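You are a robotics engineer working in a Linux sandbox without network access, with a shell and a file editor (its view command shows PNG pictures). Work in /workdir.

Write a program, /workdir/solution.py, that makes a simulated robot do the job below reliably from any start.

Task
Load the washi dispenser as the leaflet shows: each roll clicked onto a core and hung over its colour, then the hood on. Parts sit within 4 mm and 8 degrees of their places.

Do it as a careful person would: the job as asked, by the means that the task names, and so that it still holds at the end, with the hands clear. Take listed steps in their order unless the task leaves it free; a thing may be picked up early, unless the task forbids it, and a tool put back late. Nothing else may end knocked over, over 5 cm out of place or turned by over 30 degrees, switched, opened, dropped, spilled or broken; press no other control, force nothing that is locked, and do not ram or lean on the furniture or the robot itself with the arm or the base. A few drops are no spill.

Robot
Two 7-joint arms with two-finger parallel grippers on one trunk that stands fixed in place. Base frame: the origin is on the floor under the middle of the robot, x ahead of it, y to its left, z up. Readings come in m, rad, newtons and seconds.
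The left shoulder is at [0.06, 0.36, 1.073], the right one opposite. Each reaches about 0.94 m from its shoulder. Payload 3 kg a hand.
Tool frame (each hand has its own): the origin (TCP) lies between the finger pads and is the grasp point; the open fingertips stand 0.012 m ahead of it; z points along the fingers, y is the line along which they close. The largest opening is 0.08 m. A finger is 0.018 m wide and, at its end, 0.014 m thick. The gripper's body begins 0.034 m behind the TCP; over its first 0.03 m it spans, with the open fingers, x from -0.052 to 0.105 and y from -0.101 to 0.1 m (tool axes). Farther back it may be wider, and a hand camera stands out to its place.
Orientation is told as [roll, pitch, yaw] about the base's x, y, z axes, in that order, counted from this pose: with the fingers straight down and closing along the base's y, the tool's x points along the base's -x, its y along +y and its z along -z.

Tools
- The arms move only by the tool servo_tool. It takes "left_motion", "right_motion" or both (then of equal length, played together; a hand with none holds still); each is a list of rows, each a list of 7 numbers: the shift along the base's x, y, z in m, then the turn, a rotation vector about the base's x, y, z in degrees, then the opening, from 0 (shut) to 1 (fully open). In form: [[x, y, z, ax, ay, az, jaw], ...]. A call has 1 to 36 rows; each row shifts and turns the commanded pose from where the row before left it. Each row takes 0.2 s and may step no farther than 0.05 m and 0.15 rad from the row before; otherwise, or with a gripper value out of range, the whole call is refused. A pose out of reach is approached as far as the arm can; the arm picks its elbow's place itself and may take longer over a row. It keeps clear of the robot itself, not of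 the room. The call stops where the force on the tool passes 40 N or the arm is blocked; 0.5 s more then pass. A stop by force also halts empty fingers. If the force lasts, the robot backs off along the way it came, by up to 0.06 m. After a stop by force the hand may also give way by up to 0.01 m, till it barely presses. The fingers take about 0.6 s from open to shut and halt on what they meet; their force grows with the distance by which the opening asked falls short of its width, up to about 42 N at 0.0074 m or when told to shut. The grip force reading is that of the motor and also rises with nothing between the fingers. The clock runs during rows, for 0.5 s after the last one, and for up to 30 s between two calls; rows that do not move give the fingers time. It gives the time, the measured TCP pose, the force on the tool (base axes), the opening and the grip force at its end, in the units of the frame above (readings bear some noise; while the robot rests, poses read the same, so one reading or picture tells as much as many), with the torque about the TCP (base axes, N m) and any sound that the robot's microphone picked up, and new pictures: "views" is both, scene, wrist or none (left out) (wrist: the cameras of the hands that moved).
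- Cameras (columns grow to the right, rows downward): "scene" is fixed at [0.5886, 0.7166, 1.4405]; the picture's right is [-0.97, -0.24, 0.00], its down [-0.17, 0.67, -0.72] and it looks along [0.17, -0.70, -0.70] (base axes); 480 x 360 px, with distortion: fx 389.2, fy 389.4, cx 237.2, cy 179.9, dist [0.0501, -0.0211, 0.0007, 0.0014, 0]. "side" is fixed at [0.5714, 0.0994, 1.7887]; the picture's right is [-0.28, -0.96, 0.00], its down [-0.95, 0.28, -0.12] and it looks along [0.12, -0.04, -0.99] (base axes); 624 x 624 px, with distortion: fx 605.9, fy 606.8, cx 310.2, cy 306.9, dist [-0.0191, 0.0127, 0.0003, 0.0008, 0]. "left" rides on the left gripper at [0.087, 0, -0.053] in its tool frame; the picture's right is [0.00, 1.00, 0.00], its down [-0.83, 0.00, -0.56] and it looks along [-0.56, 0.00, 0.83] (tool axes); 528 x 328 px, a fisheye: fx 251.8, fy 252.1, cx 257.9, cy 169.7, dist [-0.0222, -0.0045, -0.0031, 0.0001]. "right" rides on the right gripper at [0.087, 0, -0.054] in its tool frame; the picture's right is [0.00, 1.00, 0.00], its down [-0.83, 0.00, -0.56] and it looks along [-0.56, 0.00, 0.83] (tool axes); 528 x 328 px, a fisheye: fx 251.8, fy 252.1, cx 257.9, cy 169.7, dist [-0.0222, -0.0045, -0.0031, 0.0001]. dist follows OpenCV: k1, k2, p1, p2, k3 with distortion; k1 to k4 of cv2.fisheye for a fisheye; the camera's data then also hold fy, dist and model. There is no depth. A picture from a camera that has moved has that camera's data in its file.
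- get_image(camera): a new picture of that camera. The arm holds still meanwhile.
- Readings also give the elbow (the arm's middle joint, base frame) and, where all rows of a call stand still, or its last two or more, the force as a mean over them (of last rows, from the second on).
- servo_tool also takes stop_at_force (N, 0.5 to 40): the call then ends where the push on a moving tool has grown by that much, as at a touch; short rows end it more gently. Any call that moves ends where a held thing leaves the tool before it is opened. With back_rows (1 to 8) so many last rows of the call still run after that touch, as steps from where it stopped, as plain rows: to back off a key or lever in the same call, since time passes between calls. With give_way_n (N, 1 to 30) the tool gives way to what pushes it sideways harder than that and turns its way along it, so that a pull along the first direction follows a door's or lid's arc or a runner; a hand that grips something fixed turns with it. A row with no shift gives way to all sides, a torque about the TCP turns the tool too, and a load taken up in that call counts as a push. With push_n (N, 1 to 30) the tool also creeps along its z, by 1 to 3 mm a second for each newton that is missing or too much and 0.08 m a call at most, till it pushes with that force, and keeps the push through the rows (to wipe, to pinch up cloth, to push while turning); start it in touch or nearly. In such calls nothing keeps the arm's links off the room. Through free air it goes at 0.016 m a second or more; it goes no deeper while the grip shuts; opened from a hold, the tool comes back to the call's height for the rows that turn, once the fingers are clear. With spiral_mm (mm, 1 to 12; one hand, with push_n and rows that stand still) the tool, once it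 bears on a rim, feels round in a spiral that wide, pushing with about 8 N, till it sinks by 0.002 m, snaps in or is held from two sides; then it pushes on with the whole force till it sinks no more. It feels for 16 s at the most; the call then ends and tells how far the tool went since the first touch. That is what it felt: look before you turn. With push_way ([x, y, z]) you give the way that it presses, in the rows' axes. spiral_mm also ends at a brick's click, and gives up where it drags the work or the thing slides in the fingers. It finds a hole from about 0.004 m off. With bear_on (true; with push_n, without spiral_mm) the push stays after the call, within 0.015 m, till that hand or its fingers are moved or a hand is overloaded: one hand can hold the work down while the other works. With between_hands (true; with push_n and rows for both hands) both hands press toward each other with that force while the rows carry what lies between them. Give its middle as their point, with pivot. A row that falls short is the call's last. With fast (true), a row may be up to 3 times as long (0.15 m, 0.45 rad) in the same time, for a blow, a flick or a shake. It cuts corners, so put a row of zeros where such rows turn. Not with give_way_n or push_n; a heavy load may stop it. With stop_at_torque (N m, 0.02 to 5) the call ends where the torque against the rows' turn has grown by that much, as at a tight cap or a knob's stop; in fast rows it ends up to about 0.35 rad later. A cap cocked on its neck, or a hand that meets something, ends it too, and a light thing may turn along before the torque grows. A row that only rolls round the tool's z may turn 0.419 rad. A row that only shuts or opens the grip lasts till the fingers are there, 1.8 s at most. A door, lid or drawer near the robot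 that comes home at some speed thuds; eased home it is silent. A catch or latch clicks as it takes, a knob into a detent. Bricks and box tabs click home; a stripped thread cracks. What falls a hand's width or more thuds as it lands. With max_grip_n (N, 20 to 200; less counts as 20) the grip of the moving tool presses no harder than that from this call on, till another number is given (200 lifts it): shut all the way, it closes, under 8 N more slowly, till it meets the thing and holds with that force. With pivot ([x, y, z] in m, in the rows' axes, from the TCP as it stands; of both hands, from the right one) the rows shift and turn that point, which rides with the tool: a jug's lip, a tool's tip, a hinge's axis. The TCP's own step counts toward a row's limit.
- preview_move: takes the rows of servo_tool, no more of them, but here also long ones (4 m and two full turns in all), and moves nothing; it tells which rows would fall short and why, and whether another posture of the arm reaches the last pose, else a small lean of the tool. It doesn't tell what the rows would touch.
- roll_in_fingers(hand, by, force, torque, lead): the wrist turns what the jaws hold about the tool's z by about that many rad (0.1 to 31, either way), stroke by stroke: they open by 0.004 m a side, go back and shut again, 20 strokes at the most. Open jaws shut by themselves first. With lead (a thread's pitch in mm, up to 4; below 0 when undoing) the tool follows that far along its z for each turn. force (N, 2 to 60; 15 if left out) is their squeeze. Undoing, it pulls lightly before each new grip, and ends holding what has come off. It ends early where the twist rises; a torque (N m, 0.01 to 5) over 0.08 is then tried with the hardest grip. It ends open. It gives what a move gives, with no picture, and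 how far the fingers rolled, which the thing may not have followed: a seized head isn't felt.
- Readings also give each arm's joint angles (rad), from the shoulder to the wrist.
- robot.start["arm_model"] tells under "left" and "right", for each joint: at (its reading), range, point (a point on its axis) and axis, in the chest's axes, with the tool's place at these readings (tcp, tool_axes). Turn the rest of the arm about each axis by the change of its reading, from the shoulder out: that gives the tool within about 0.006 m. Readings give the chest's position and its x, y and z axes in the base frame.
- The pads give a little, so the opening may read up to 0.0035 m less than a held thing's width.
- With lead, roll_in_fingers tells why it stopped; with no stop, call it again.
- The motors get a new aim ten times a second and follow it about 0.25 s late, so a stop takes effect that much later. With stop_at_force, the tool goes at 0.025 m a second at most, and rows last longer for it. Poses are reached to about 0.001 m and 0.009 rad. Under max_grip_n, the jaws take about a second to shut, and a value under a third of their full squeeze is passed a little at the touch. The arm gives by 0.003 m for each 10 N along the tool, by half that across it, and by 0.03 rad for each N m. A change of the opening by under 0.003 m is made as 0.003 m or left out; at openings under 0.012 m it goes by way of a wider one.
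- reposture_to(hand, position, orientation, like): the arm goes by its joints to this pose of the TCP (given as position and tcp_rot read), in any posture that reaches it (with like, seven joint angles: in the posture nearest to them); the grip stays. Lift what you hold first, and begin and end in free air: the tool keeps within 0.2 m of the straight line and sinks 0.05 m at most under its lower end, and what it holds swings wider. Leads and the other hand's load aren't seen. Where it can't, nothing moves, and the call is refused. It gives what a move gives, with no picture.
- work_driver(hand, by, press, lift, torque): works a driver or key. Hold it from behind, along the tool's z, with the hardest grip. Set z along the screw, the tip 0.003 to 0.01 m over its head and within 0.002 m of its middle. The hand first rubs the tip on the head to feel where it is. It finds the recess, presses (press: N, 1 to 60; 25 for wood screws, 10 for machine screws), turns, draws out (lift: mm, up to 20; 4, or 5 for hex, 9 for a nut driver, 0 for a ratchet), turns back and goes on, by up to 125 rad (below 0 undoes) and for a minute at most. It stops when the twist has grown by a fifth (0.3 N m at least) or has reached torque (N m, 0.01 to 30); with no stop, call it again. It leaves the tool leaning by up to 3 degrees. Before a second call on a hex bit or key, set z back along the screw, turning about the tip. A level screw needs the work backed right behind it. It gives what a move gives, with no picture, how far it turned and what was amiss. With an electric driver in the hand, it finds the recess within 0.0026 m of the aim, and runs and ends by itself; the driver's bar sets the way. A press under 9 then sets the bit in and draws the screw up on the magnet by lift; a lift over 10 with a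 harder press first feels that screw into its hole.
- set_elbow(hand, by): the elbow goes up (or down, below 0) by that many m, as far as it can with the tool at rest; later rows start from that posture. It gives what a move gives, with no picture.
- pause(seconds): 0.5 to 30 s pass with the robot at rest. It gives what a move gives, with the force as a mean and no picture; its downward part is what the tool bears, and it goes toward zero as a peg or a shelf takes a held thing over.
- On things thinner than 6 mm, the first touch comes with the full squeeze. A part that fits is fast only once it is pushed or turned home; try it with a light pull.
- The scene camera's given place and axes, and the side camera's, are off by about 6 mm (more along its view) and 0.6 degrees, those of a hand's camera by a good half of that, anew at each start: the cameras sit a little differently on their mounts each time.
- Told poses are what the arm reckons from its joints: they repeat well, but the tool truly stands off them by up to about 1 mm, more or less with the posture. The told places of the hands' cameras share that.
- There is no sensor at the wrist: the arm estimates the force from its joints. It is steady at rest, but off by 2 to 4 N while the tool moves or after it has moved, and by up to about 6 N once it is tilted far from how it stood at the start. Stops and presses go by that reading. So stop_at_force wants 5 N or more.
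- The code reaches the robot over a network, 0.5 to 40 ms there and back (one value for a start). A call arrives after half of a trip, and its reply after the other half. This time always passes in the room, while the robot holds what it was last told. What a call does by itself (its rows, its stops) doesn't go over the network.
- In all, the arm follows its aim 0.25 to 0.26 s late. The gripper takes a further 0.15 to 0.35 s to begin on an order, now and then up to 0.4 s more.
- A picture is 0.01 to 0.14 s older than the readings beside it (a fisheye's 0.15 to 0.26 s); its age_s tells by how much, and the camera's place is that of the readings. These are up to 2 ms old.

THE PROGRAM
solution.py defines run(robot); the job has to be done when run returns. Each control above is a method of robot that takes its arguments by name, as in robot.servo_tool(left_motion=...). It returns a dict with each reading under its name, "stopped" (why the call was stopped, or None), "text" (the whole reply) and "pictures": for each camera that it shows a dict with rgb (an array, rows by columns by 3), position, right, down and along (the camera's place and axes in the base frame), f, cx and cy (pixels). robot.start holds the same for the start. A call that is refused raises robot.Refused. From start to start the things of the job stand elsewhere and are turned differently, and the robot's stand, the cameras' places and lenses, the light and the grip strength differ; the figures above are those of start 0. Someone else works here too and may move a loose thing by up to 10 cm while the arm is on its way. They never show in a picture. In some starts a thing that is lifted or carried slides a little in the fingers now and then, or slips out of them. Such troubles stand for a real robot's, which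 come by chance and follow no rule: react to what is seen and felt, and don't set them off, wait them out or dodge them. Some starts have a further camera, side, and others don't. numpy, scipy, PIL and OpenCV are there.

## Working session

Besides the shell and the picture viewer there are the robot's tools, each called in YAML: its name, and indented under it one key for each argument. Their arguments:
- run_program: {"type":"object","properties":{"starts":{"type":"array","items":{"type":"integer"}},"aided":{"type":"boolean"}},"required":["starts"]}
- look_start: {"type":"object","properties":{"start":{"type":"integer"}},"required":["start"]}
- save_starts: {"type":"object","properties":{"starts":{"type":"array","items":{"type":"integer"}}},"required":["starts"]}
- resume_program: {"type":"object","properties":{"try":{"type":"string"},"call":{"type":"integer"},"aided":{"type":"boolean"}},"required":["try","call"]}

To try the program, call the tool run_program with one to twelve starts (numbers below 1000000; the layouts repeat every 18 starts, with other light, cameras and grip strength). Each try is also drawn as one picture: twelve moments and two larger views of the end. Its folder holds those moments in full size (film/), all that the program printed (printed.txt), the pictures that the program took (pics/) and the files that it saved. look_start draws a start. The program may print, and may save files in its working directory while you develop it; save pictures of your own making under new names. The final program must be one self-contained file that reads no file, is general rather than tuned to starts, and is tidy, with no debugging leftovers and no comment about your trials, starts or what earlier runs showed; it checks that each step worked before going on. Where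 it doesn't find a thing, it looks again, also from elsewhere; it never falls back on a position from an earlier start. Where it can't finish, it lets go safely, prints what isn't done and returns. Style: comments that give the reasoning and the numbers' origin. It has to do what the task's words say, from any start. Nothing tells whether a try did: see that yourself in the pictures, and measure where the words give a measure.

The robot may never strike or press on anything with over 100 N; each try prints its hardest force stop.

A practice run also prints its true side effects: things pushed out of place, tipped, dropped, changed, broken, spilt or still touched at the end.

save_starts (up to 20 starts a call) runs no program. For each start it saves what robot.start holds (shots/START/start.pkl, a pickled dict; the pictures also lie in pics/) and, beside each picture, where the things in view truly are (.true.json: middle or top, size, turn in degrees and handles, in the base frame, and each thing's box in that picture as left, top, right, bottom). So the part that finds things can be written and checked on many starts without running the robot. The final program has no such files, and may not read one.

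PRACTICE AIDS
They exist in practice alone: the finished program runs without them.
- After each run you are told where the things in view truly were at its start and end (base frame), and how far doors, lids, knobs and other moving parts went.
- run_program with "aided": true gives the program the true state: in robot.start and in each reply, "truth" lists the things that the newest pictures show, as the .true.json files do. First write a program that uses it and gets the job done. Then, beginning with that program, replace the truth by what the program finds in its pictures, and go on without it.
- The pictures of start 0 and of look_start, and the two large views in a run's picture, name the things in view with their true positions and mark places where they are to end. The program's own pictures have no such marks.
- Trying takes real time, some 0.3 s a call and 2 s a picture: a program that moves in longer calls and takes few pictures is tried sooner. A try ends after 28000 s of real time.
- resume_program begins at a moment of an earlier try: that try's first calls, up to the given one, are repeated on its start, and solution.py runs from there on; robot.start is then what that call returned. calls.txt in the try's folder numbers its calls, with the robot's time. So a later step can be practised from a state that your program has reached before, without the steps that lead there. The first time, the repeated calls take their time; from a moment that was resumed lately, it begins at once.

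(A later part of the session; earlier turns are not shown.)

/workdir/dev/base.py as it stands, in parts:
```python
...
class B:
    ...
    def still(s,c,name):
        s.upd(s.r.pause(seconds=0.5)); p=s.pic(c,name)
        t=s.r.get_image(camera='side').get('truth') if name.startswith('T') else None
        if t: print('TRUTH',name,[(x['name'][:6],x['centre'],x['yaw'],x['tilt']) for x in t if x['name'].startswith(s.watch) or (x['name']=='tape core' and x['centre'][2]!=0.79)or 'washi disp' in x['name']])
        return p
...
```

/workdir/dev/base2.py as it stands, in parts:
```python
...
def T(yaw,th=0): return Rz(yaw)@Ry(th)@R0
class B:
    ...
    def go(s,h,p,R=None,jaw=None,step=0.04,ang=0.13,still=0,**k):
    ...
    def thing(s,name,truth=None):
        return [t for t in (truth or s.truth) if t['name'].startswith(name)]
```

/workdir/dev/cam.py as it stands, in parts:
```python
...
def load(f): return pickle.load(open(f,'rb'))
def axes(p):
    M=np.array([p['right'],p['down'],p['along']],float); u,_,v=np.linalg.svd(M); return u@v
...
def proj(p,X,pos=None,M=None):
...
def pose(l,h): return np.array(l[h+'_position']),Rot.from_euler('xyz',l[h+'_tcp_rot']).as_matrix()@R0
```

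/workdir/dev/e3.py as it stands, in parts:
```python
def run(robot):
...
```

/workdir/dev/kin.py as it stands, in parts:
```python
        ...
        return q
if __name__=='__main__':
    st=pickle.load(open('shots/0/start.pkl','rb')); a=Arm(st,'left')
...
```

View /workdir/v/m.png

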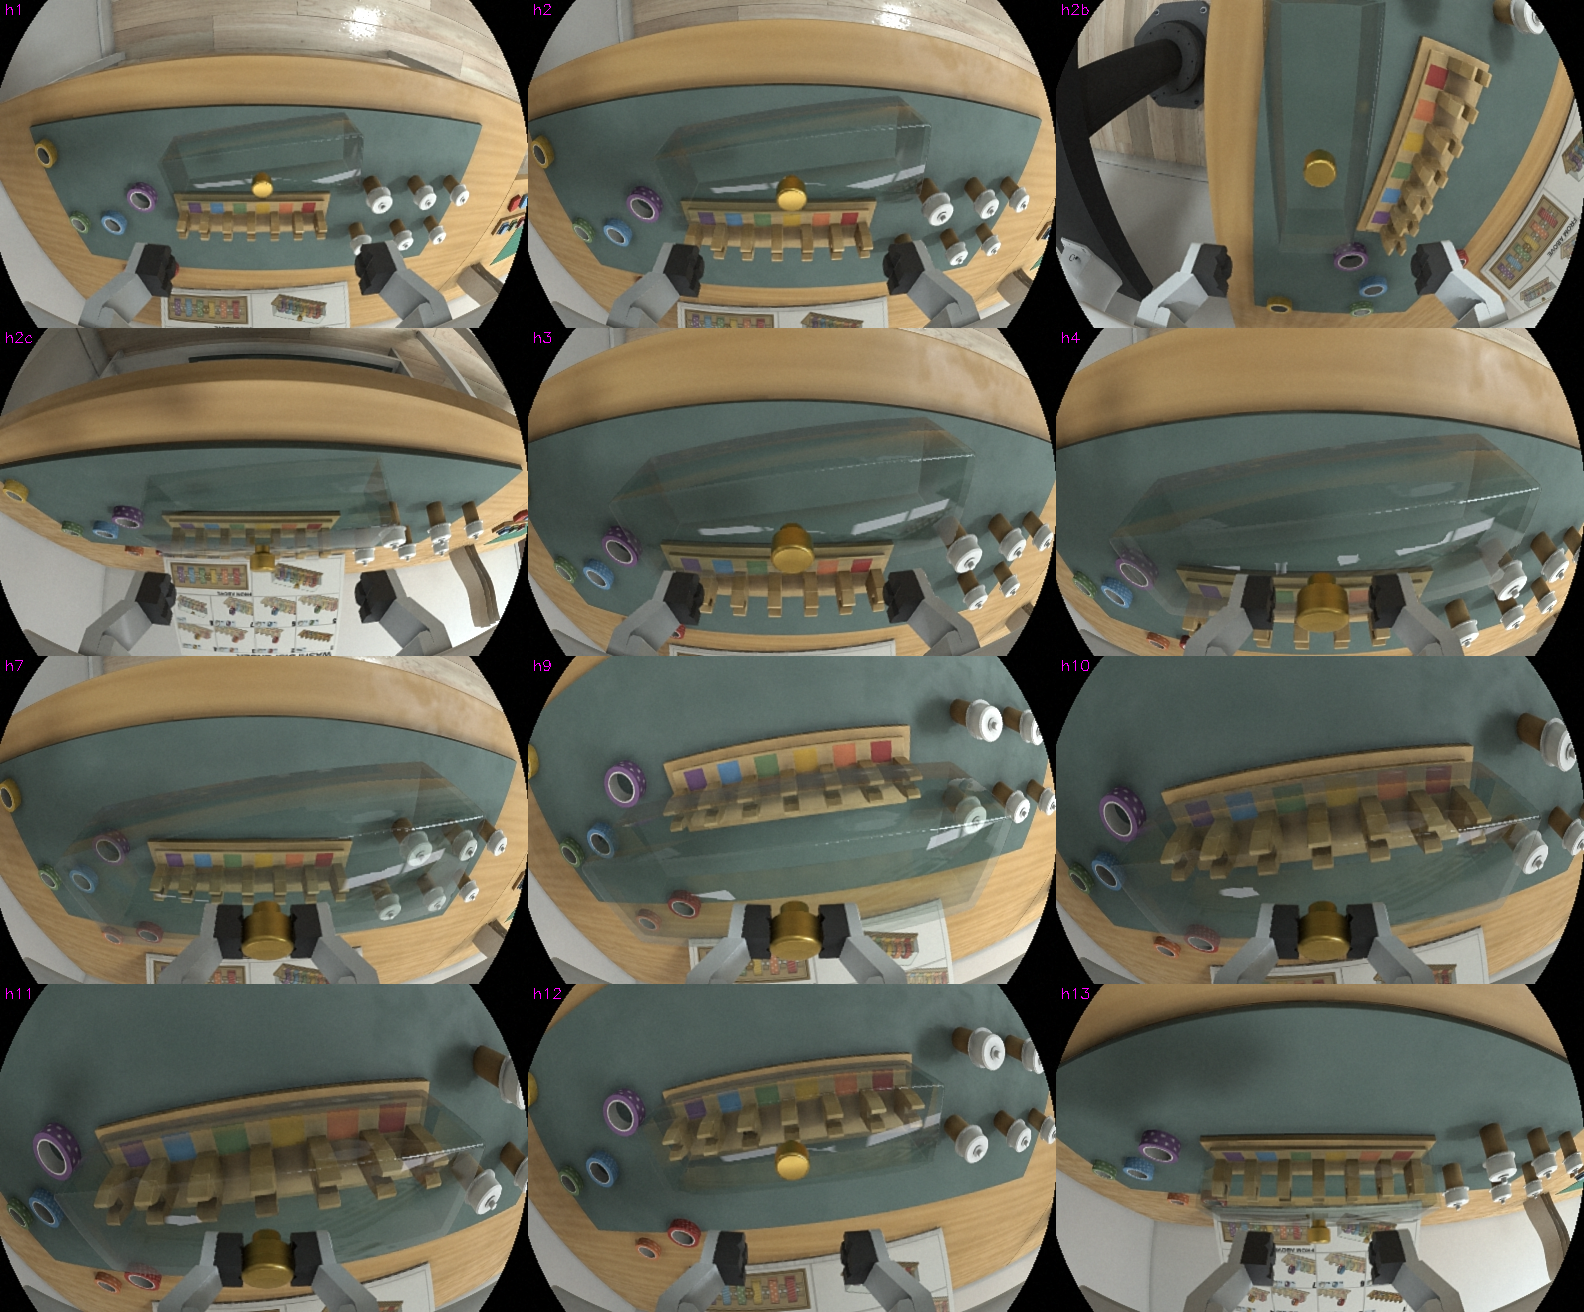

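View /workdir/v/m2.png

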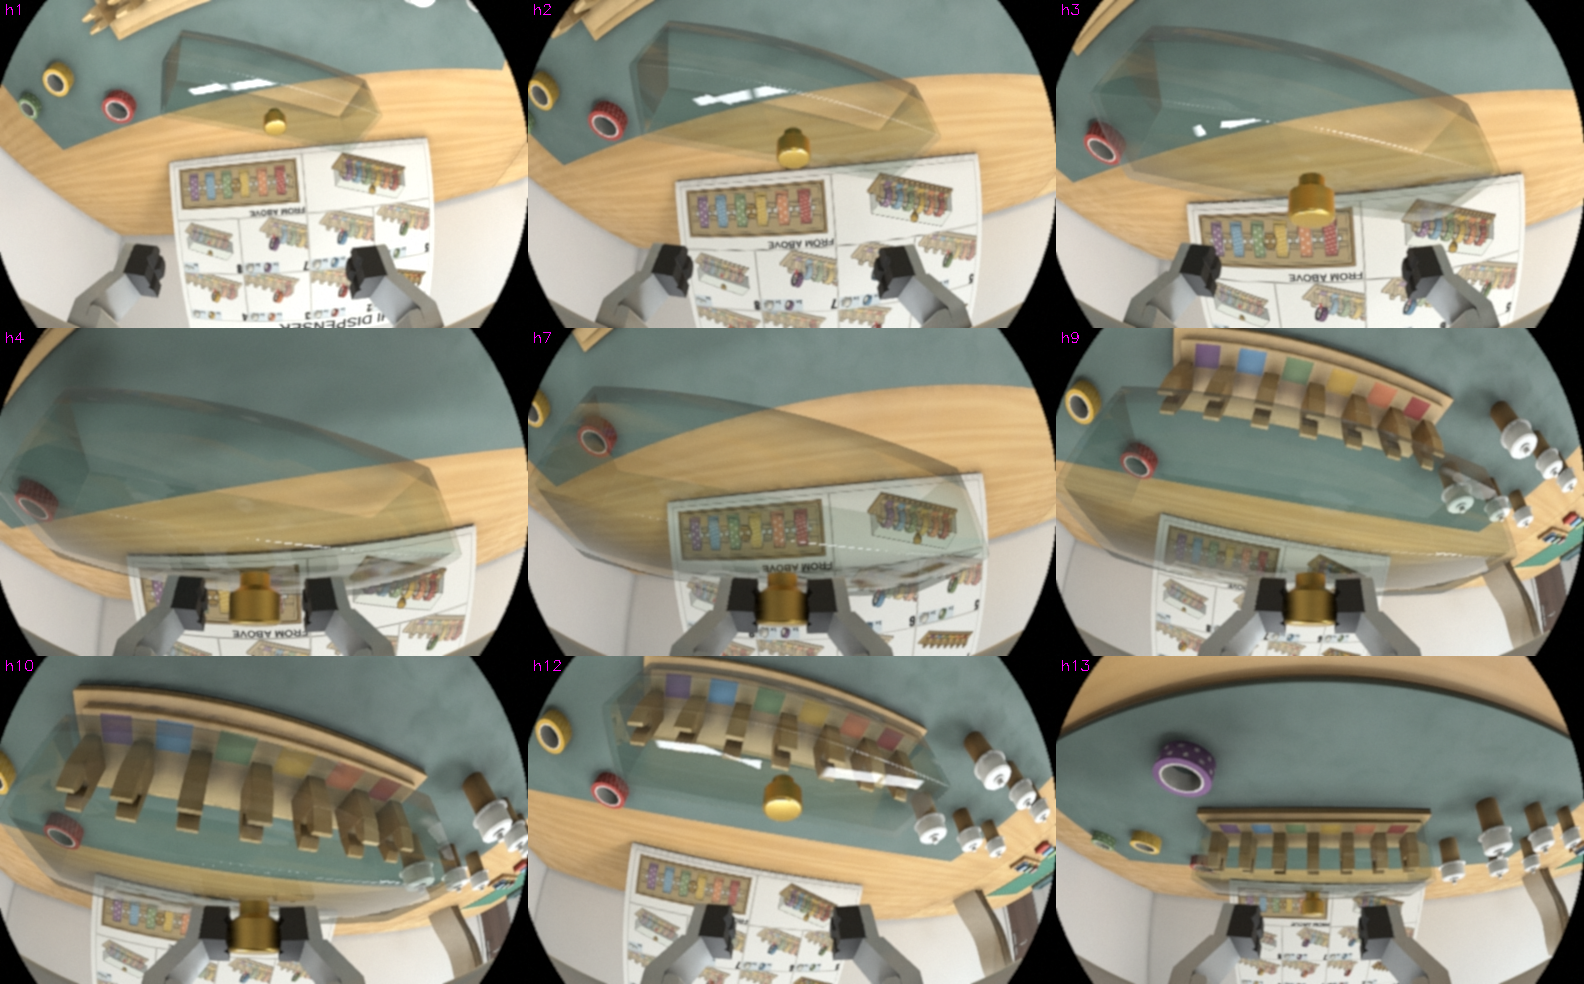

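```bash
cd /workdir && python3 - <<'E'
import pickle,numpy as np
np.set_printoptions(precision=4,suppress=True,linewidth=200)
st=pickle.load(open('shots/0/start.pkl','rb'))
print(st.keys())
for h in('left','right'):
    for k,v in st['arm_model'][h].items(): print(h,k,np.array(v).tolist())
p=st['pictures']['left']; print({k:v for k,v in p.items() if k!='rgb'})
import sys; sys.path.insert(0,'dev')
from cam import *
for s in range(18):
    st=pickle.load(open(f'shots/{s}/start.pkl','rb'))
    for h in('left',):
        p=st['pictures'][h]; t,R=pose(st,h)
        print(s,R.T@(np.array(p['position'])-t),(axes(p)@R).ravel(),st['chest position'],t, p['f'],p['cx'])
E
grep -h "heard\|snap" runs/00[345]*/calls.txt | head; head -5 runs/005_start0/calls.txt
```

```text
dict_keys(['stopped', 'text', 'time', 'left_position', 'left_tcp_rot', 'left_ft_force', 'left_ft_torque', 'left_grip_width', 'left_gripper_force', 'left_joint angles', 'left_elbow', 'right_position', 'right_tcp_rot', 'right_ft_force', 'right_ft_torque', 'right_grip_width', 'right_gripper_force', 'right_joint angles', 'right_elbow', 'chest position', 'chest axes', 'pictures', 'arm_model'])
left at [0.08535, -0.17174, 0.08901, 2.4644, 0.02094, 0.85015, 0.15795]
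left range [[-2.86234, 2.86234], [-1.72788, 1.72788], [-2.86234, 2.86234], [0.10472, 3.03687], [-2.86234, 2.86234], [-0.57596, 3.12414], [-3.64774, 2.07694]]
left point [[0.06, 0.36, 0.0], [0.06, 0.36, 0.0], [0.0062, 0.3646, 0.3113], [0.0862, 0.3504, 0.3254], [0.4242, 0.2943, 0.1334], [0.4242, 0.2943, 0.1334], [0.5109, 0.2803, 0.0263]]
left axis [[0.0, 0.0, -1.0], [0.0852, 0.9964, 0.0], [0.1703, -0.0146, -0.9853], [0.1721, 0.985, 0.0152], [-0.7407, 0.1192, 0.6611], [0.1584, 0.9874, -0.0006], [0.0017, 0.0003, 1.0]]
left slides [False, False, False, False, False, False, False]
left tcp [0.5108, 0.2803, -0.0737]
left tool_axes [[-1.0, 0.001, 0.0017], [0.001, 1.0, -0.0003], [-0.0017, -0.0003, -1.0]]
right at [0.26634, -0.16563, 0.10315, 2.46249, 0.02164, 0.84404, 0.35151]
right range [[-2.86234, 2.86234], [-1.72788, 1.72788], [-2.86234, 2.86234], [0.10472, 3.03687], [-2.86234, 2.86234], [-0.57596, 3.12414], [-3.64774, 2.07694]]
right point [[0.06, -0.36, 0.0], [0.06, -0.36, 0.0], [0.0097, -0.3737, 0.3117], [0.0856, -0.3442, 0.3252], [0.4056, -0.2243, 0.1317], [0.4056, -0.2243, 0.1317], [0.4882, -0.1938, 0.0247]]
right axis [[0.0, 0.0, 1.0], [-0.2633, 0.9647, 0.0], [-0.159, -0.0434, 0.9863], [-0.3599, 0.9328, -0.017], [0.7012, 0.2584, -0.6644], [-0.3465, 0.9381, -0.0008], [0.0003, -0.0007, -1.0]]
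right slides [False, False, False, False, False, False, False]
right tcp [0.4883, -0.1939, -0.0753]
right tool_axes [[-1.0, -0.0023, -0.0003], [-0.0023, 1.0, -0.0007], [0.0003, -0.0007, -1.0]]
{'position': array([0.4247, 0.2817, 1.0527]), 'right': array([ 0.0011,  1.    , -0.0003]), 'down': array([ 0.8281, -0.0007,  0.5606]), 'along': array([ 0.5606, -0.001 , -0.8281]), 'f': 251.8, 'cx': 257.9, 'cy': 169.7, 'fy': 252.1, 'dist': array([-0.0222, -0.0045, -0.0031,  0.0001]), 'model': 'fisheye', 'age_s': 0.167}
0 [ 0.086   0.0011 -0.0532] [ 0.0009  1.      0.0004 -0.827   0.0009 -0.5622 -0.5622  0.0002  0.827 ] [0.0, -0.0, 1.073] [0.5106 0.2804 0.9993] 251.8 257.9
1 [ 0.0866 -0.0008 -0.0537] [-0.0011  1.      0.0003 -0.8269 -0.0007 -0.5623 -0.5623 -0.0009  0.8269] [0.0001, -0.0001, 1.073] [0.5168 0.2539 1.0687] 251.8 257.9
2 [ 0.0854  0.0004 -0.0532] [ 0.0002  1.      0.0004 -0.8275  0.0004 -0.5615 -0.5615 -0.0002  0.8275] [0.0, -0.0001, 1.0731] [0.6055 0.1809 1.0441] 251.8 257.9
3 [ 0.0859 -0.0002 -0.0535] [-0.0026  1.     -0.0002 -0.8272 -0.0023 -0.5619 -0.5619 -0.0013  0.8272] [-0.0, -0.0002, 1.073] [0.5744 0.2107 1.0442] 251.8 257.9
4 [ 0.0878 -0.0006 -0.0534] [ 0.0001  1.      0.0001 -0.8262  0.0001 -0.5634 -0.5634 -0.0001  0.8262] [0.0001, -0.0001, 1.0731] [0.5835 0.186  1.0977] 251.8 257.9
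5 [ 0.0874 -0.0002 -0.0535] [-0.001   1.     -0.0014 -0.827  -0.0016 -0.5622 -0.5622  0.0006  0.827 ] [-0.0003, 0.0001, 1.0728] [0.6246 0.2662 1.021 ] 251.8 257.9
6 [ 0.0859 -0.001  -0.0536] [-0.0002  1.     -0.0009 -0.8273 -0.0006 -0.5617 -0.5617  0.0006  0.8273] [0.0, 0.0, 1.0732] [0.5604 0.2206 1.0864] 251.8 257.9
7 [ 0.0875  0.0008 -0.0535] [-0.0002  1.     -0.0005 -0.8276 -0.0005 -0.5613 -0.5613  0.0003  0.8276] [-0.0001, 0.0001, 1.0731] [0.5815 0.3345 1.0027] 251.8 257.9
8 [ 0.0876  0.0006 -0.0532] [ 0.0005  1.     -0.0017 -0.8261 -0.0006 -0.5636 -0.5636  0.0017  0.8261] [0.0001, 0.0001, 1.0729] [0.5071 0.2379 1.0028] 251.8 257.9
9 [ 0.0853  0.0004 -0.0534] [ 0.0011  1.     -0.0004 -0.8267  0.0006 -0.5627 -0.5627  0.0009  0.8267] [0.0001, 0.0001, 1.0731] [0.5379 0.3005 1.0397] 251.8 257.9
10 [ 0.0872 -0.0008 -0.0536] [ 0.001   1.      0.0002 -0.8268  0.0009 -0.5625 -0.5625  0.0004  0.8268] [0.0001, -0.0001, 1.0732] [0.4822 0.3219 1.0291] 251.8 257.9
11 [ 0.088  -0.     -0.0533] [-0.0008  1.      0.0022 -0.8263  0.0006 -0.5633 -0.5633 -0.0023  0.8263] [0.0002, -0.0, 1.073] [0.555  0.3241 0.995 ] 251.8 257.9
12 [ 0.0876  0.0007 -0.0535] [-0.0014  1.      0.0018 -0.8269 -0.0001 -0.5623 -0.5623 -0.0023  0.8269] [-0.0001, -0.0001, 1.0729] [0.5379 0.2235 1.0456] 251.8 257.9
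13 [ 0.0856  0.0002 -0.0535] [-0.0003  1.     -0.     -0.8264 -0.0003 -0.5631 -0.5631 -0.0002  0.8264] [0.0001, 0.0001, 1.0729] [0.5968 0.1784 1.0496] 251.8 257.9
14 [ 0.0869 -0.0009 -0.0536] [-0.0001  1.     -0.001  -0.8275 -0.0007 -0.5615 -0.5615  0.0007  0.8275] [0.0001, -0.0001, 1.0731] [0.6025 0.2072 1.0469] 251.8 257.9
15 [ 0.0862  0.0013 -0.0533] [-0.0009  1.     -0.0003 -0.8258 -0.0009 -0.564  -0.564  -0.0003  0.8258] [-0.0001, -0.0, 1.0729] [0.5726 0.2982 1.0859] 251.8 257.9
16 [ 0.0874  0.0006 -0.0533] [-0.0005  1.     -0.0012 -0.8266 -0.0011 -0.5627 -0.5628  0.0007  0.8266] [-0.0001, 0.0, 1.0731] [0.4967 0.2882 1.0179] 251.8 257.9
17 [ 0.087  -0.0008 -0.0534] [ 0.0001  1.     -0.0019 -0.827  -0.001  -0.5622 -0.5622  0.0017  0.827 ] [-0.0, -0.0, 1.0731] [0.5659 0.2998 1.0746] 251.8 257.9
1 1.6 s servo_tool
2 3.1 s servo_tool
3 4.2 s pause
4 5.2 s pause
5 6.2 s pause
```

```bash
cd /workdir && cat > dev/rect0.py <<'E'
import sys,pickle,json,cv2,numpy as np
sys.path.insert(0,'dev')
from cam import *
ims=[]
for s in range(18):
    st=pickle.load(open(f'shots/{s}/start.pkl','rb'))
    b=[t for t in json.load(open(f'shots/{s}/pics/000_scene.true.json'))['things'] if t['name']=='loading board'][0]['centre']
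    p=st['pictures']['side']
    xs=b[0]+np.arange(0.5,-0.3,-0.003); ys=b[1]+np.arange(0.5,-0.75,-0.003)
    X,Y=np.meshgrid(xs,ys,indexing='ij'); P=np.c_[X.ravel(),Y.ravel(),np.full(X.size,0.74)]
    uv=proj(p,P).reshape(*X.shape,2).astype(np.float32)
    im=cv2.remap(np.ascontiguousarray(p['rgb'][...,::-1]),uv[...,0],uv[...,1],cv2.INTER_LINEAR)
    for x in (0.2,0.25,0.3): r=int((0.5-x)/0.003); im[r,::3]=(255,0,255)
    for y in (-0.55,-0.6): c=int((0.5-y)/0.003); im[::3,c]=(255,0,255)
    cv2.putText(im,str(s),(4,14),0,0.5,(255,0,255),1)
    ims.append(im[:266,:416])
ims+= [ims[0]*0]*2
cv2.imwrite('v/m.png',np.vstack([np.hstack(ims[i:i+4]) for i in range(0,20,4)]))
E
python3 dev/rect0.py
```

```text
(no output)
```

View /workdir/v/m.png

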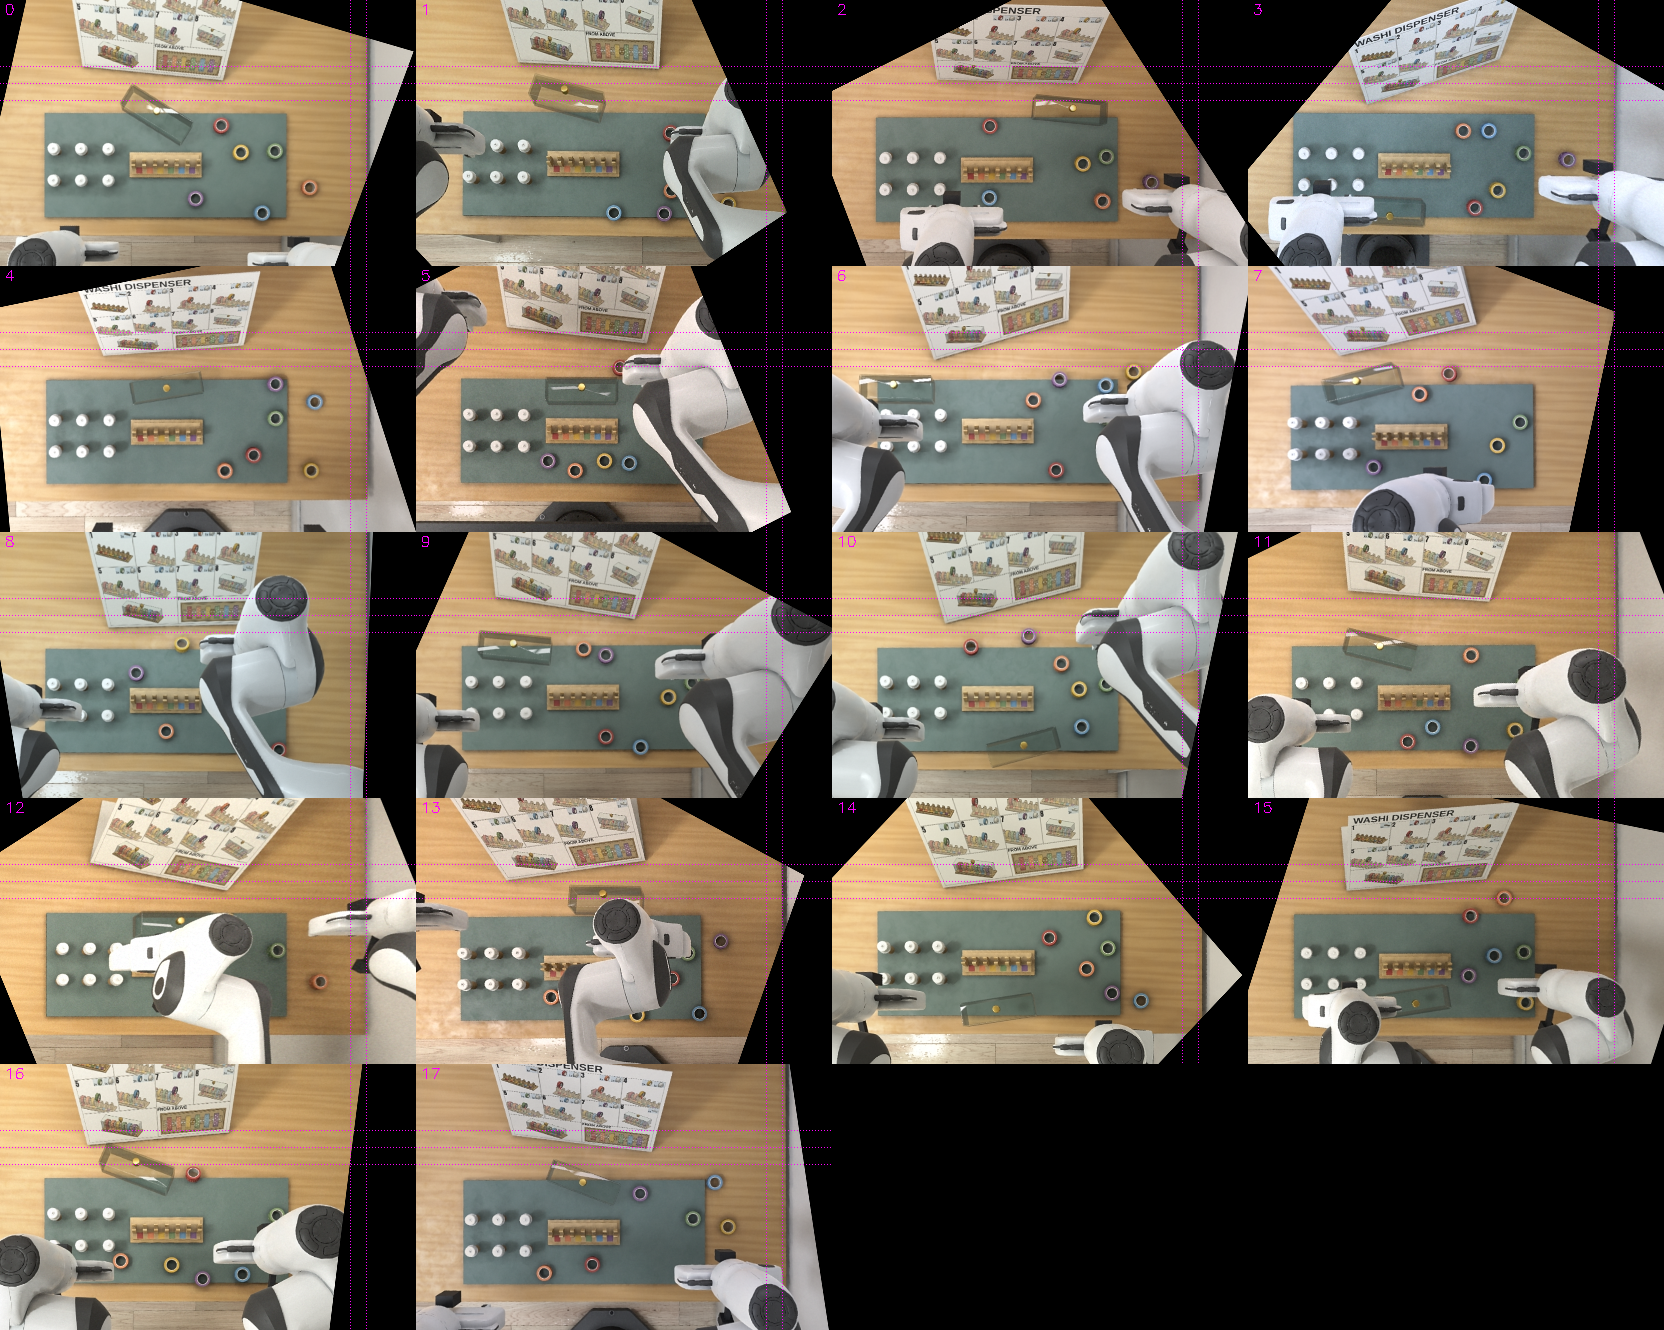

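```bash
mkdir -p /workdir/src && cd /workdir && cat > src/a_head.py <<'E'
"""Loads the washi dispenser: six rolls, each clicked onto a core and hung over its colour, then the hood.

A roll lies flat and has to end upright, but hand and camera only clear the board within about 45 degrees of
straight down. So the quarter turn is made in two halves: the roll is pressed onto a core, taken again with the hand
leaning one way, stood on its rim with the hand leaning the other way, and taken from above to be hung. Every step
starts from what the hand cameras show of the roll, so one that was moved or has slipped is taken up where it is.

Poses are 4 x 4 matrices in the base frame; lengths are in metres, angles in degrees unless they are joint angles.
"""
from dataclasses import dataclass

import cv2
import numpy as np
from scipy.spatial.transform import Rotation

# ---------------------------------------------------------------------------------------------------------------------
# Sizes of the parts, measured in close pictures of them. Where the parts are is found anew in every run.
# ---------------------------------------------------------------------------------------------------------------------
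MM = 0.001
COLOURS = ("red", "orange", "yellow", "green", "blue", "purple")    # the leaflet's order, and that of the bays

BOARD_HALF = (155 * MM, 360 * MM)       # half its depth and half its length
BOARD_THICK = 9 * MM

# Roll and core share one frame: the origin in the roll's middle, z along the axle, away from the core's flange.
ROLL_R, ROLL_HALF = 22 * MM, 7.5 * MM
BORE_R, CARD_R = 15 * MM, 16.7 * MM     # inside and outside of the white card ring
FLANGE_R, FLANGE_Z = 17.5 * MM, -9 * MM
PIN_Z = 14 * MM                         # the axle pins end this far from the middle
POST_R, POST_TOP = 12 * MM, 32 * MM     # above the board
SEAT_Z = 41 * MM                        # middle of a core on its post, above the board

# Dispenser frame: the origin under its middle, y along it toward the red end, the colour patches on the -x side.
PLATE = (37 * MM, 106.5 * MM, 7 * MM)   # half width, half length, height of the top
PLINTH = (28.65 * MM, 98.5 * MM, 12 * MM)
UPRIGHT = (12 * MM, 5.5 * MM, 47 * MM)
BAY_PITCH = 31.2 * MM
BAY_Y = (2.5 - np.arange(6)) * BAY_PITCH
AXLE_Z = 37.4 * MM
PATCH_X, PATCH_HALF = -17.7 * MM, 9 * MM

# Hood frame: the origin in the middle of the knob's head, y along the hood.
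HOOD_HALF = (33 * MM, 102.5 * MM)
HOOD_FOOT, HOOD_ROOF = -72.5 * MM, -12.5 * MM
KNOB_R, KNOB_HALF = 10 * MM, 6.5 * MM


class Unfinished(Exception):
    """The job cannot be carried on."""


# ---------------------------------------------------------------------------------------------------------------------
# Poses
# ---------------------------------------------------------------------------------------------------------------------
X, Y, Z = np.eye(3)
DOWN = np.diag([-1.0, 1.0, -1.0, 1.0])      # the tool at zero roll, pitch and yaw


def shift(position):
    pose = np.eye(4)
    pose[:3, 3] = position
    return pose


def spin(axis, degrees):
    pose = np.eye(4)
    pose[:3, :3] = cv2.Rodrigues(np.asarray(axis, float) * np.radians(degrees))[0]
    return pose


def raised(pose, height):
    """One pose or many, moved straight up."""
    pose = np.array(pose)
    pose[..., 2, 3] += height
    return pose


def apply(pose, points):
    """Points (n x 3) of the frame `pose` in the outer frame; with many poses, for each of them."""
    return points @ np.swapaxes(pose[..., :3, :3], -1, -2) + pose[..., None, :3, 3]


def upright(position, azimuth=0.0, tilt=0.0):
    """A frame whose z leans by `tilt` toward `azimuth`; its y stays level."""
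    return shift(position) @ spin(Z, azimuth) @ spin(Y, tilt)


def around(position, axis):
    """The frame of a round thing from its middle and its axis."""
    return upright(position, np.degrees(np.arctan2(axis[1], axis[0])), angle(axis, Z))


def angle(a, b):
    return np.degrees(np.arctan2(np.linalg.norm(np.cross(a, b), axis=-1), np.sum(a * b, axis=-1)))


def distance(a, b):
    return np.linalg.norm(a[..., :3, 3] - b[..., :3, 3], axis=-1)


def rotation_between(a, b):
    """The rotation vector (rad, outer axes) that turns pose a into pose b."""
    turn = b[..., :3, :3] @ np.swapaxes(a[..., :3, :3], -1, -2)
    return Rotation.from_matrix(turn.reshape(-1, 3, 3)).as_rotvec().reshape(turn.shape[:-1])


def blend(a, b, shares):
    """The poses at these shares of the straight way from a to b."""
    shares = np.asarray(shares, float)[:, None]
    poses = np.tile(a, (len(shares), 1, 1))
    poses[:, :3, 3] += shares * (b[:3, 3] - a[:3, 3])
    poses[:, :3, :3] = Rotation.from_rotvec(shares * rotation_between(a, b)).as_matrix() @ a[:3, :3]
    return poses


def grid(*axes):
    """All combinations of the values, one a row."""
    return np.stack(np.meshgrid(*axes, indexing="ij"), axis=-1).reshape(-1, len(axes))


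def circle(radius, z, count=24):
    turn = np.arange(count) * 2 * np.pi / count
    return np.stack([radius * np.cos(turn), radius * np.sin(turn), np.full(count, z)], axis=1)


E
cat > src/b_arm.py <<'E'
# ---------------------------------------------------------------------------------------------------------------------
# The arms
# ---------------------------------------------------------------------------------------------------------------------
FULL_OPENING = 80 * MM
ROW_STEP, ROW_TURN, ROWS_A_CALL = 45 * MM, 0.14, 36     # a little inside servo_tool's limits for a row


class Chain:
    """The kinematics of one arm, from robot.start["arm_model"]. All methods take many postures or poses at once."""

    def __init__(self, start, side):
        model = start["arm_model"][side]
        chest = shift(start["chest position"])
        chest[:3, :3] = np.transpose(start["chest axes"])
        self.rest = np.array(model["at"])
        self.low, self.high = np.transpose(model["range"])
        self.points = apply(chest, np.array(model["point"]))
        axes = np.array(model["axis"]) @ chest[:3, :3].T
        self.axes = axes / np.linalg.norm(axes, axis=1, keepdims=True)
        self.skews = np.cross(np.eye(3)[None], self.axes[:, None])
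        tool = shift(model["tcp"])
        tool[:3, :3] = Rotation.from_matrix(np.transpose(model["tool_axes"])).as_matrix()
        self.tool = chest @ tool

    def forward(self, q):
        """The tool's pose, and the point and axis of every joint."""
        frame = np.tile(np.eye(4), (len(q), 1, 1))
        joint = frame.copy()
        points, axes = np.empty((2, len(q), 7, 3))
        for i, (point, skew) in enumerate(zip(self.points, self.skews)):
            points[:, i] = frame[:, :3, :3] @ point + frame[:, :3, 3]
            axes[:, i] = frame[:, :3, :3] @ self.axes[i]
            change = (q[:, i] - self.rest[i])[:, None, None]
            joint[:, :3, :3] = np.eye(3) + np.sin(change) * skew + (1 - np.cos(change)) * (skew @ skew)
            joint[:, :3, 3] = point - joint[:, :3, :3] @ point
            frame = frame @ joint
        return frame @ self.tool, points, axes

    def step(self, q, goals, wish=0.0):
        """One least-squares step toward the goals; `wish` is followed as far as it leaves the tool at rest."""
        tool, points, axes = self.forward(q)
        error = np.hstack([goals[:, :3, 3] - tool[:, :3, 3], rotation_between(tool, goals)])
        columns = np.concatenate([np.cross(axes, tool[:, None, :3, 3] - points), axes], axis=2)
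        jacobian = np.swapaxes(columns, 1, 2)
        wish = np.broadcast_to(wish, q.shape)
        rest = error[..., None] - jacobian @ wish[..., None]
        change = wish + (columns @ np.linalg.solve(jacobian @ columns + 2e-4 * np.eye(6), rest))[..., 0]
        return q + change * np.minimum(1, 0.4 / (np.abs(change).max(axis=1, keepdims=True) + 1e-9))

    def margin(self, q, goals):
        """How far (rad) the nearest joint is from its limit; -1 where the posture misses its goal."""
        tool = self.forward(q)[0]
        reached = (distance(tool, goals) < 1.5 * MM) & (np.linalg.norm(rotation_between(tool, goals), axis=1) < 0.01)
        room = np.minimum(q - self.low, self.high - q)
        room[:, 3] = np.minimum(room[:, 3], q[:, 3] - 0.55)     # the elbow is straight at 0.47 rad
        return np.where(reached, room.min(axis=1), -1.0)

    def solve(self, goals):
        """A comfortable posture for each goal, and its margin: the elbow up and all joints away from their limits."""
        q = np.tile(self.rest, (len(goals), 1))
        middle, half = (self.low + self.high) / 2, (self.high - self.low) / 2
        for count in range(24):
            # The last joint turns about the tool's z, so it is set outright; this picks its turn within the range.
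            tool, _, axes = self.forward(q)
            x_now, x_goal = tool[:, :3, 0], goals[:, :3, 0]
            twist = np.arctan2(np.sum(np.cross(x_now, x_goal) * axes[:, 6], axis=1), np.sum(x_now * x_goal, axis=1))
            q[:, 6] = (q[:, 6] + twist - middle[6] + np.pi) % (2 * np.pi) + middle[6] - np.pi
            wish = -0.6 * ((q - middle) / half) ** 7
            wish[:, 2] -= 0.3 * q[:, 2]
            q = np.clip(self.step(q, goals, wish if count < 20 else 0.0), self.low, self.high)
        return q, self.margin(q, goals)

    def follow(self, q, path):
        """The postures along a path of poses, and the least margin. The servo, too, takes the least joint motion."""
        postures = []
        for goal in path:
            q = self.step(self.step(q[None], goal[None]), goal[None])[0]
            postures.append(q)
        postures = np.array(postures)
        return postures, self.margin(postures, path).min()

    def spheres(self, q):
        """Middles (postures x 11 x 3) and radii of balls that cover the arm from the upper arm to the hand."""
        tool, points, _ = self.forward(q)
        shoulder, elbow, wrist, flange = points[:, 1], points[:, 3], points[:, 5], points[:, 6]
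        along = [(shoulder + elbow) / 2] + [elbow + share * (wrist - elbow) for share in (0, 0.25, 0.5, 0.75, 1)]
        hand = apply(tool, np.array([[0, 0, -120], [0, 65, -65], [0, -65, -65], [70, 0, -65]]) * MM)
        middles = np.concatenate([np.stack(along + [flange], axis=1), hand], axis=1)
        return middles, np.array([90, 100, 85, 80, 85, 90, 75, 55, 55, 55, 50]) * MM


def way(start, stops, step=ROW_STEP):
    """Poses one row apart that go through the stops in straight lines, easing in and out of each."""
    poses = []
    for stop in stops:
        size = max(distance(start, stop) / step, np.linalg.norm(rotation_between(start, stop)) / ROW_TURN)
        if size > 1e-4:
            time = np.linspace(0, 1, int(np.ceil(1.5 * size)) + 1)[1:]      # the easing peaks at 1.5 times the mean
            poses.extend(blend(start, stop, time * time * (3 - 2 * time)))
        start = stop
    return np.array(poses or [start])


class Arm:
    """One arm. Rows count from the commanded pose, which no reading tells, so `aim` keeps track of it."""

    def __init__(self, robot, side):
        self.robot, self.side = robot, side
        self.chain = Chain(robot.start, side)
        self.read(robot.start)
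        self.aim = self.pose
        self.opening = min(self.width, FULL_OPENING)
        self.mount = None       # the hand camera's pose in the tool frame

    def read(self, reply):
        self.pose = shift(reply[self.side + "_position"])
        self.pose[:3, :3] = Rotation.from_euler("xyz", reply[self.side + "_tcp_rot"]).as_matrix() @ DOWN[:3, :3]
        self.q = np.array(reply[self.side + "_joint angles"])
        self.width = reply[self.side + "_grip_width"]
        self.force = np.array(reply[self.side + "_ft_force"])
        self.stopped = reply["stopped"]
        self.text = reply["text"]

    def play(self, poses, **options):
        """Runs the poses as rows. Returns False if a call was stopped."""
        for first in range(0, len(poses), ROWS_A_CALL):
            part = poses[first:first + ROWS_A_CALL]
            before = np.concatenate([self.aim[None], part[:-1]])
            rows = np.column_stack([part[:, :3, 3] - before[:, :3, 3], np.degrees(rotation_between(before, part)),
                                    np.full(len(part), self.opening / FULL_OPENING)])
            self.read(self.robot.servo_tool(**{self.side + "_motion": rows.tolist()}, **options))
            self.aim = self.pose if self.stopped else part[-1]      # a stop draws the command back to the tool
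            if self.stopped:
                return False
        return True

    def move(self, *stops, step=ROW_STEP):
        """Goes through free air and comes to rest. Returns whether it arrived."""
        for _ in range(2):
            poses = way(self.aim, stops, step)
            if not self.play(np.concatenate([poses, poses[-1:], poses[-1:]])):      # two still rows to settle
                return False
            if distance(self.pose, self.aim) < 2.5 * MM and np.linalg.norm(rotation_between(self.pose, self.aim)) < 0.02:
                # The tool rests within 1 mm of the command, by chance on either side: a share of the gap is real.
                self.aim = blend(self.aim, self.pose, [0.3])[0]
                return True
            self.aim, stops = self.pose, stops[-1:]
        return False

    def feel(self, goal, force):
        """Goes slowly toward the goal until the push has grown by `force`. Returns whether it met something."""
        return not self.play(way(self.aim, [goal]), stop_at_force=force)

    def jaws(self, opening):
        self.opening = opening
        self.play(self.aim[None])

    def reposture(self, goal, like):
        orientation = Rotation.from_matrix(goal[:3, :3] @ DOWN[:3, :3]).as_euler("xyz")
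        self.read(self.robot.reposture_to(hand=self.side, position=goal[:3, 3].tolist(),
                                          orientation=orientation.tolist(), like=like.tolist()))
        self.aim = self.pose


E
```

```text
(no output)
```

```bash
cd /workdir && cat > src/d_plan.py <<'E'
# ---------------------------------------------------------------------------------------------------------------------
# Choosing grips and ways
# ---------------------------------------------------------------------------------------------------------------------
TURNS = np.arange(-180, 180, 10)        # the hand's turn about the axis of what it takes
HOVER = 55 * MM                         # from this far over a grip the camera has the thing in its middle
PARKED = {"left": shift((0.36, 0.34, 1.10)) @ DOWN, "right": shift((0.36, -0.34, 1.10)) @ DOWN}


def finger_points(opening):
    """Points on both fingers in the tool frame: 18 mm wide, 14 mm thick at the tip and thicker toward the hand."""
    x, side, outer, z = grid((-9, 0, 9), (-1, 1), (0, 1), (12, 0, -12, -24)).T
    return np.stack([x * MM, side * (opening / 2 + outer * (17 - z / 4) * MM), z * MM], axis=1)


def hand_points():
    """Points on the rest of the hand in the tool frame: its body, the box on its back, the camera and the wrist."""
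    across = np.linspace(-104, 104, 15)
    camera = [(x, y, z) for x, z in ((94, -49), (111, -71), (92, -84), (75, -61), (55, -78)) for y in (-15, 0, 15)]
    return np.vstack([grid((-20, 0, 20), across, (-35,)), grid((-28, 28), across[::2], (-70,)),
                      grid((-30, -52), (-20, 0, 20), (-45, -81)), camera, circle(45, -108, 12)]) * MM


HAND = hand_points()


def clearance(points, blocks):
    """The least gap between sets of points (... x n x 3) and upright blocks with rounded corners."""
    least = np.full(points.shape[:-2], np.inf)
    for x, y, yaw, half_x, half_y, radius, top in blocks:
        dx, dy, c, s = points[..., 0] - x, points[..., 1] - y, np.cos(yaw), np.sin(yaw)
        u, v = np.abs(dx * c + dy * s) - half_x + radius, np.abs(dy * c - dx * s) - half_y + radius
        beside = np.hypot(np.maximum(u, 0), np.maximum(v, 0)) + np.minimum(np.maximum(u, v), 0) - radius
        least = np.minimum(least, np.maximum(beside, points[..., 2] - top).min(axis=-1))
    return least


def shortfall(value, good, least):
    """A cost that is 0 from `good` on, 1 at `least` and endless below that."""
    return np.where(value < least, np.inf, (np.maximum(good - value, 0) / (good - least)) ** 2)


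@dataclass
class Plan:
    """How one arm takes a thing and where it sets it down."""
    arm: Arm
    cost: float
    grip: np.ndarray        # the tool in the thing's frame
    target: np.ndarray      # where the thing goes
    take: np.ndarray        # the tool as it takes the thing ...
    put: np.ndarray         # ... and as it lets go
    q: np.ndarray           # the posture for `take`
    height: float = 0.0     # of the tool while it carries

    def stops(self):
        """The corners of the way from taking to letting go."""
        return [raised(pose, self.height - pose[2, 3]) for pose in (self.take, self.put)] + [self.put]


class Planner:
    """Rates grips by the room that hand and arm have, and by how far the joints are from their limits."""

    def __init__(self, arms, scene):
        self.arms, self.scene = arms, scene
        # One arm works at a time, so each has to clear the other only where that one is parked.
        self.parked = {arm: arm.chain.solve(PARKED[arm.side][None])[0][0] for arm in arms}

    def other(self, arm):
        return self.arms[1 - self.arms.index(arm)]

    def arm_clearance(self, arm, q):
        middles, radii = arm.chain.spheres(q)
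        other = self.other(arm)
        others, other_radii = other.chain.spheres(self.parked[other][None])
        between = np.linalg.norm(middles[:, :, None] - others[0], axis=3) - radii[:, None] - other_radii
        # The hand's own points are finer than its balls, so only the arm above it is held against the room.
        room = clearance(middles[:, :7, None], self.scene.room()) - radii[:7]
        return np.minimum(between.min(axis=(1, 2)), room.min(axis=1))

    def backed_off(self, tools, thing, frames):
        """The tool poses drawn back along the fingers until the tips are 2.5 mm over whatever lies under them."""
        tips = finger_points(thing.opening)
        tips = apply(tools, tips[tips[:, 2] > 10 * MM])
        lack = (thing.ground(self.scene, frames, tips) + 2.5 * MM - tips[..., 2]).max(axis=-1)
        tools = np.array(tools)
        along = tools[..., :3, 2]
        tools[..., :3, 3] -= along * np.maximum(lack / np.maximum(-along[..., 2], 0.3), thing.least_back)[..., None]
        return tools

    def rate(self, arm, thing, frames, leans):
        """Cost, posture and tool pose (frames x leans x turns) of every way to hold `thing` at each of the frames."""
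        grips = np.array([[spin(Z, turn) @ spin(Y, lean) @ DOWN for turn in TURNS] for lean in leans])
        frames = np.asarray(frames)[:, None, None]
        tools = self.backed_off(frames @ grips, thing, frames)
        # Past 56 degrees from straight down the hand meets the board; the jaws stay about level so both tips clear.
        slant = np.abs(90 - angle(tools[..., :3, 1], Z))
        cost = np.where((angle(tools[..., :3, 2], -Z) < 56) & (slant < 21), 0.04 * slant, np.inf)
        cost += np.array(list(leans.values()))[:, None] + 0.1 * (distance(tools, frames) / (4 * MM)) ** 2

        live = np.isfinite(cost)
        hand, fingers = apply(tools[live], HAND), apply(tools[live], finger_points(thing.opening))
        blocks = self.scene.blocks(without=thing) + self.scene.room()
        gap = np.minimum(clearance(fingers, blocks), clearance(hand, blocks + self.scene.floor()))
        cost[live] += 5 * shortfall(gap, 14 * MM, 2.5 * MM)

        live = np.isfinite(cost)
        q = np.zeros(cost.shape + (7,))
        if live.any():
            q[live], margin = arm.chain.solve(tools[live])
            cost[live] += 3 * shortfall(margin, 0.35, 0.06) + 3 * shortfall(self.arm_clearance(arm, q[live]), 0.04, 0)
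        return cost, q, tools

    def ease(self, thing, frames, leans, arms=None):
        """For each frame, the cost of the best way to hold the thing there."""
        return np.min([self.rate(arm, thing, frames, leans)[0].min(axis=(1, 2)) for arm in arms or self.arms], axis=0)

    def plan(self, thing, leans, targets, then=None):
        """The best way to bring the thing to one of the targets, given as (cost, frame), or None.

        `leans` maps each angle allowed between the fingers and the thing's axis to its cost; `then` gives the cost of
        the next step for some frames.
        """
        targets = sorted(targets, key=lambda target: target[0])
        takes = {arm: self.rate(arm, thing, [thing.pose], leans) for arm in self.arms}
        # A round thing can be set down at any turn about its axis; the hood only one way round or the other.
        mismatch = np.where((TURNS[:, None] - TURNS) % thing.symmetry == 0, 0, np.inf)
        cheapest = min(cost.min() for cost, _, _ in takes.values())
        best = None
        for first in range(0, len(targets), 12):
            prior, frames = map(np.array, zip(*targets[first:first + 12]))
            if np.isinf(cheapest) or best and best.cost < cheapest + prior[0] + 2:
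                break
            prior = prior + (then(frames) if then else 0)
            for arm, (take_cost, take_q, take) in takes.items():
                usable = np.isfinite(take_cost[0]).any(axis=1)
                if not usable.any():
                    continue
                take_cost, take_q, take = take_cost[0, usable], take_q[0, usable], take[0, usable]
                put_cost, put_q, put = self.rate(arm, thing, frames, {lean: 0 for lean in np.array(list(leans))[usable]})
                effort = np.linalg.norm(take_q[None, :, :, None] - put_q[:, :, None], axis=-1)
                cost = prior[:, None, None, None] + take_cost[..., None] + put_cost[:, :, None] + mismatch + 0.3 * effort
                for f, lean, a, b in zip(*np.unravel_index(np.argsort(cost, axis=None)[:25], cost.shape)):
                    if cost[f, lean, a, b] >= (best.cost if best else np.inf):
                        break
                    grip = np.linalg.inv(thing.pose) @ take[lean, a]
                    plan = Plan(arm, cost[f, lean, a, b], grip, frames[f], take[lean, a],
                                frames[f] @ spin(Z, TURNS[b] - TURNS[a]) @ grip, take_q[lean, a])
                    if self.set_height(plan, thing):
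                        best = plan
        return best

    def set_height(self, plan, thing):
        """Finds the lowest height at which the thing can be carried, since a slip from low down does least harm."""
        points = np.vstack([HAND, finger_points(thing.opening), apply(np.linalg.inv(plan.grip), thing.outline())])
        lowest = max(plan.take[2, 3] + 25 * MM, plan.put[2, 3] + thing.hover)
        for plan.height in lowest + np.arange(0, 0.13, 0.01):
            stops = plan.stops()
            across = apply(way(stops[0], stops[1:2], step=15 * MM), points)
            if clearance(across, self.scene.blocks(without=thing) + self.scene.floor()).min() > 10 * MM:
                return (clearance(across, self.scene.room()).min() > 0
                        and self.can_follow(plan.arm, plan.q, way(plan.take, stops, step=0.08), 0.04))
        return False

    def can_follow(self, arm, q, path, least_margin):
        postures, margin = arm.chain.follow(q, path)
        return margin > least_margin and self.arm_clearance(arm, postures).min() > 0

    def free_way(self, arm, goal, q_goal, onward=()):
        """Stops on which the empty hand gets to the goal by plain rows and can go on from there, or None."""
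        points = np.vstack([HAND, finger_points(arm.opening)])
        lowest = max(arm.aim[2, 3], goal[2, 3])
        for height in lowest + np.arange(0, 0.13, 0.02):
            stops = [raised(pose, height - pose[2, 3]) for pose in (arm.aim, goal)] + [goal]
            across = apply(way(stops[0], stops[1:2], step=20 * MM), points)
            if clearance(across, self.scene.blocks() + self.scene.floor()).min() > 15 * MM:
                path = way(arm.aim, stops, step=0.08)
                postures, _ = arm.chain.follow(arm.q, path)
                # Plain rows let the elbow wander; half a radian off the planned posture is where it is put right.
                if (np.abs(postures[-1] - q_goal).max() < 0.5 and clearance(across, self.scene.room()).min() > 0
                        and self.can_follow(arm, arm.q, np.concatenate([path, way(goal, onward, step=0.08)]), 0.1)):
                    return stops
                return None
        return None

    def viewpoint(self, arm, point, yaw, lean, reach):
        """A tool pose and posture whose camera looks at the point from `reach` away, or from as near as can be."""
        tool = spin(Z, yaw) @ spin(Y, lean) @ DOWN
        camera = tool @ arm.mount
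        tool = shift(point - reach * camera[:3, 2] - camera[:3, 3]) @ tool
        shifts = grid(np.arange(-0.24, 0.121, 0.03), np.arange(-0.15, 0.151, 0.05), (0, 0.03, 0.06))
        tools = np.array([shift(each) @ tool for each in shifts])
        q, margin = arm.chain.solve(tools)
        points = apply(tools, np.vstack([HAND, finger_points(FULL_OPENING)]))
        gap = clearance(points, self.scene.blocks() + self.scene.floor() + self.scene.room())
        cost = (np.linalg.norm(shifts, axis=1) / 0.05 + shortfall(margin, 0.3, 0.1) + shortfall(gap, 0.03, 0.018)
                + shortfall(self.arm_clearance(arm, q), 0.04, 0.01))
        best = np.argmin(cost)
        return cost[best], tools[best], q[best]


E
cat > src/c0_things.py <<'E'
# ---------------------------------------------------------------------------------------------------------------------
# The things, as the planner needs them
# ---------------------------------------------------------------------------------------------------------------------
def block(frame, half_x, half_y, top, radius=0.0):
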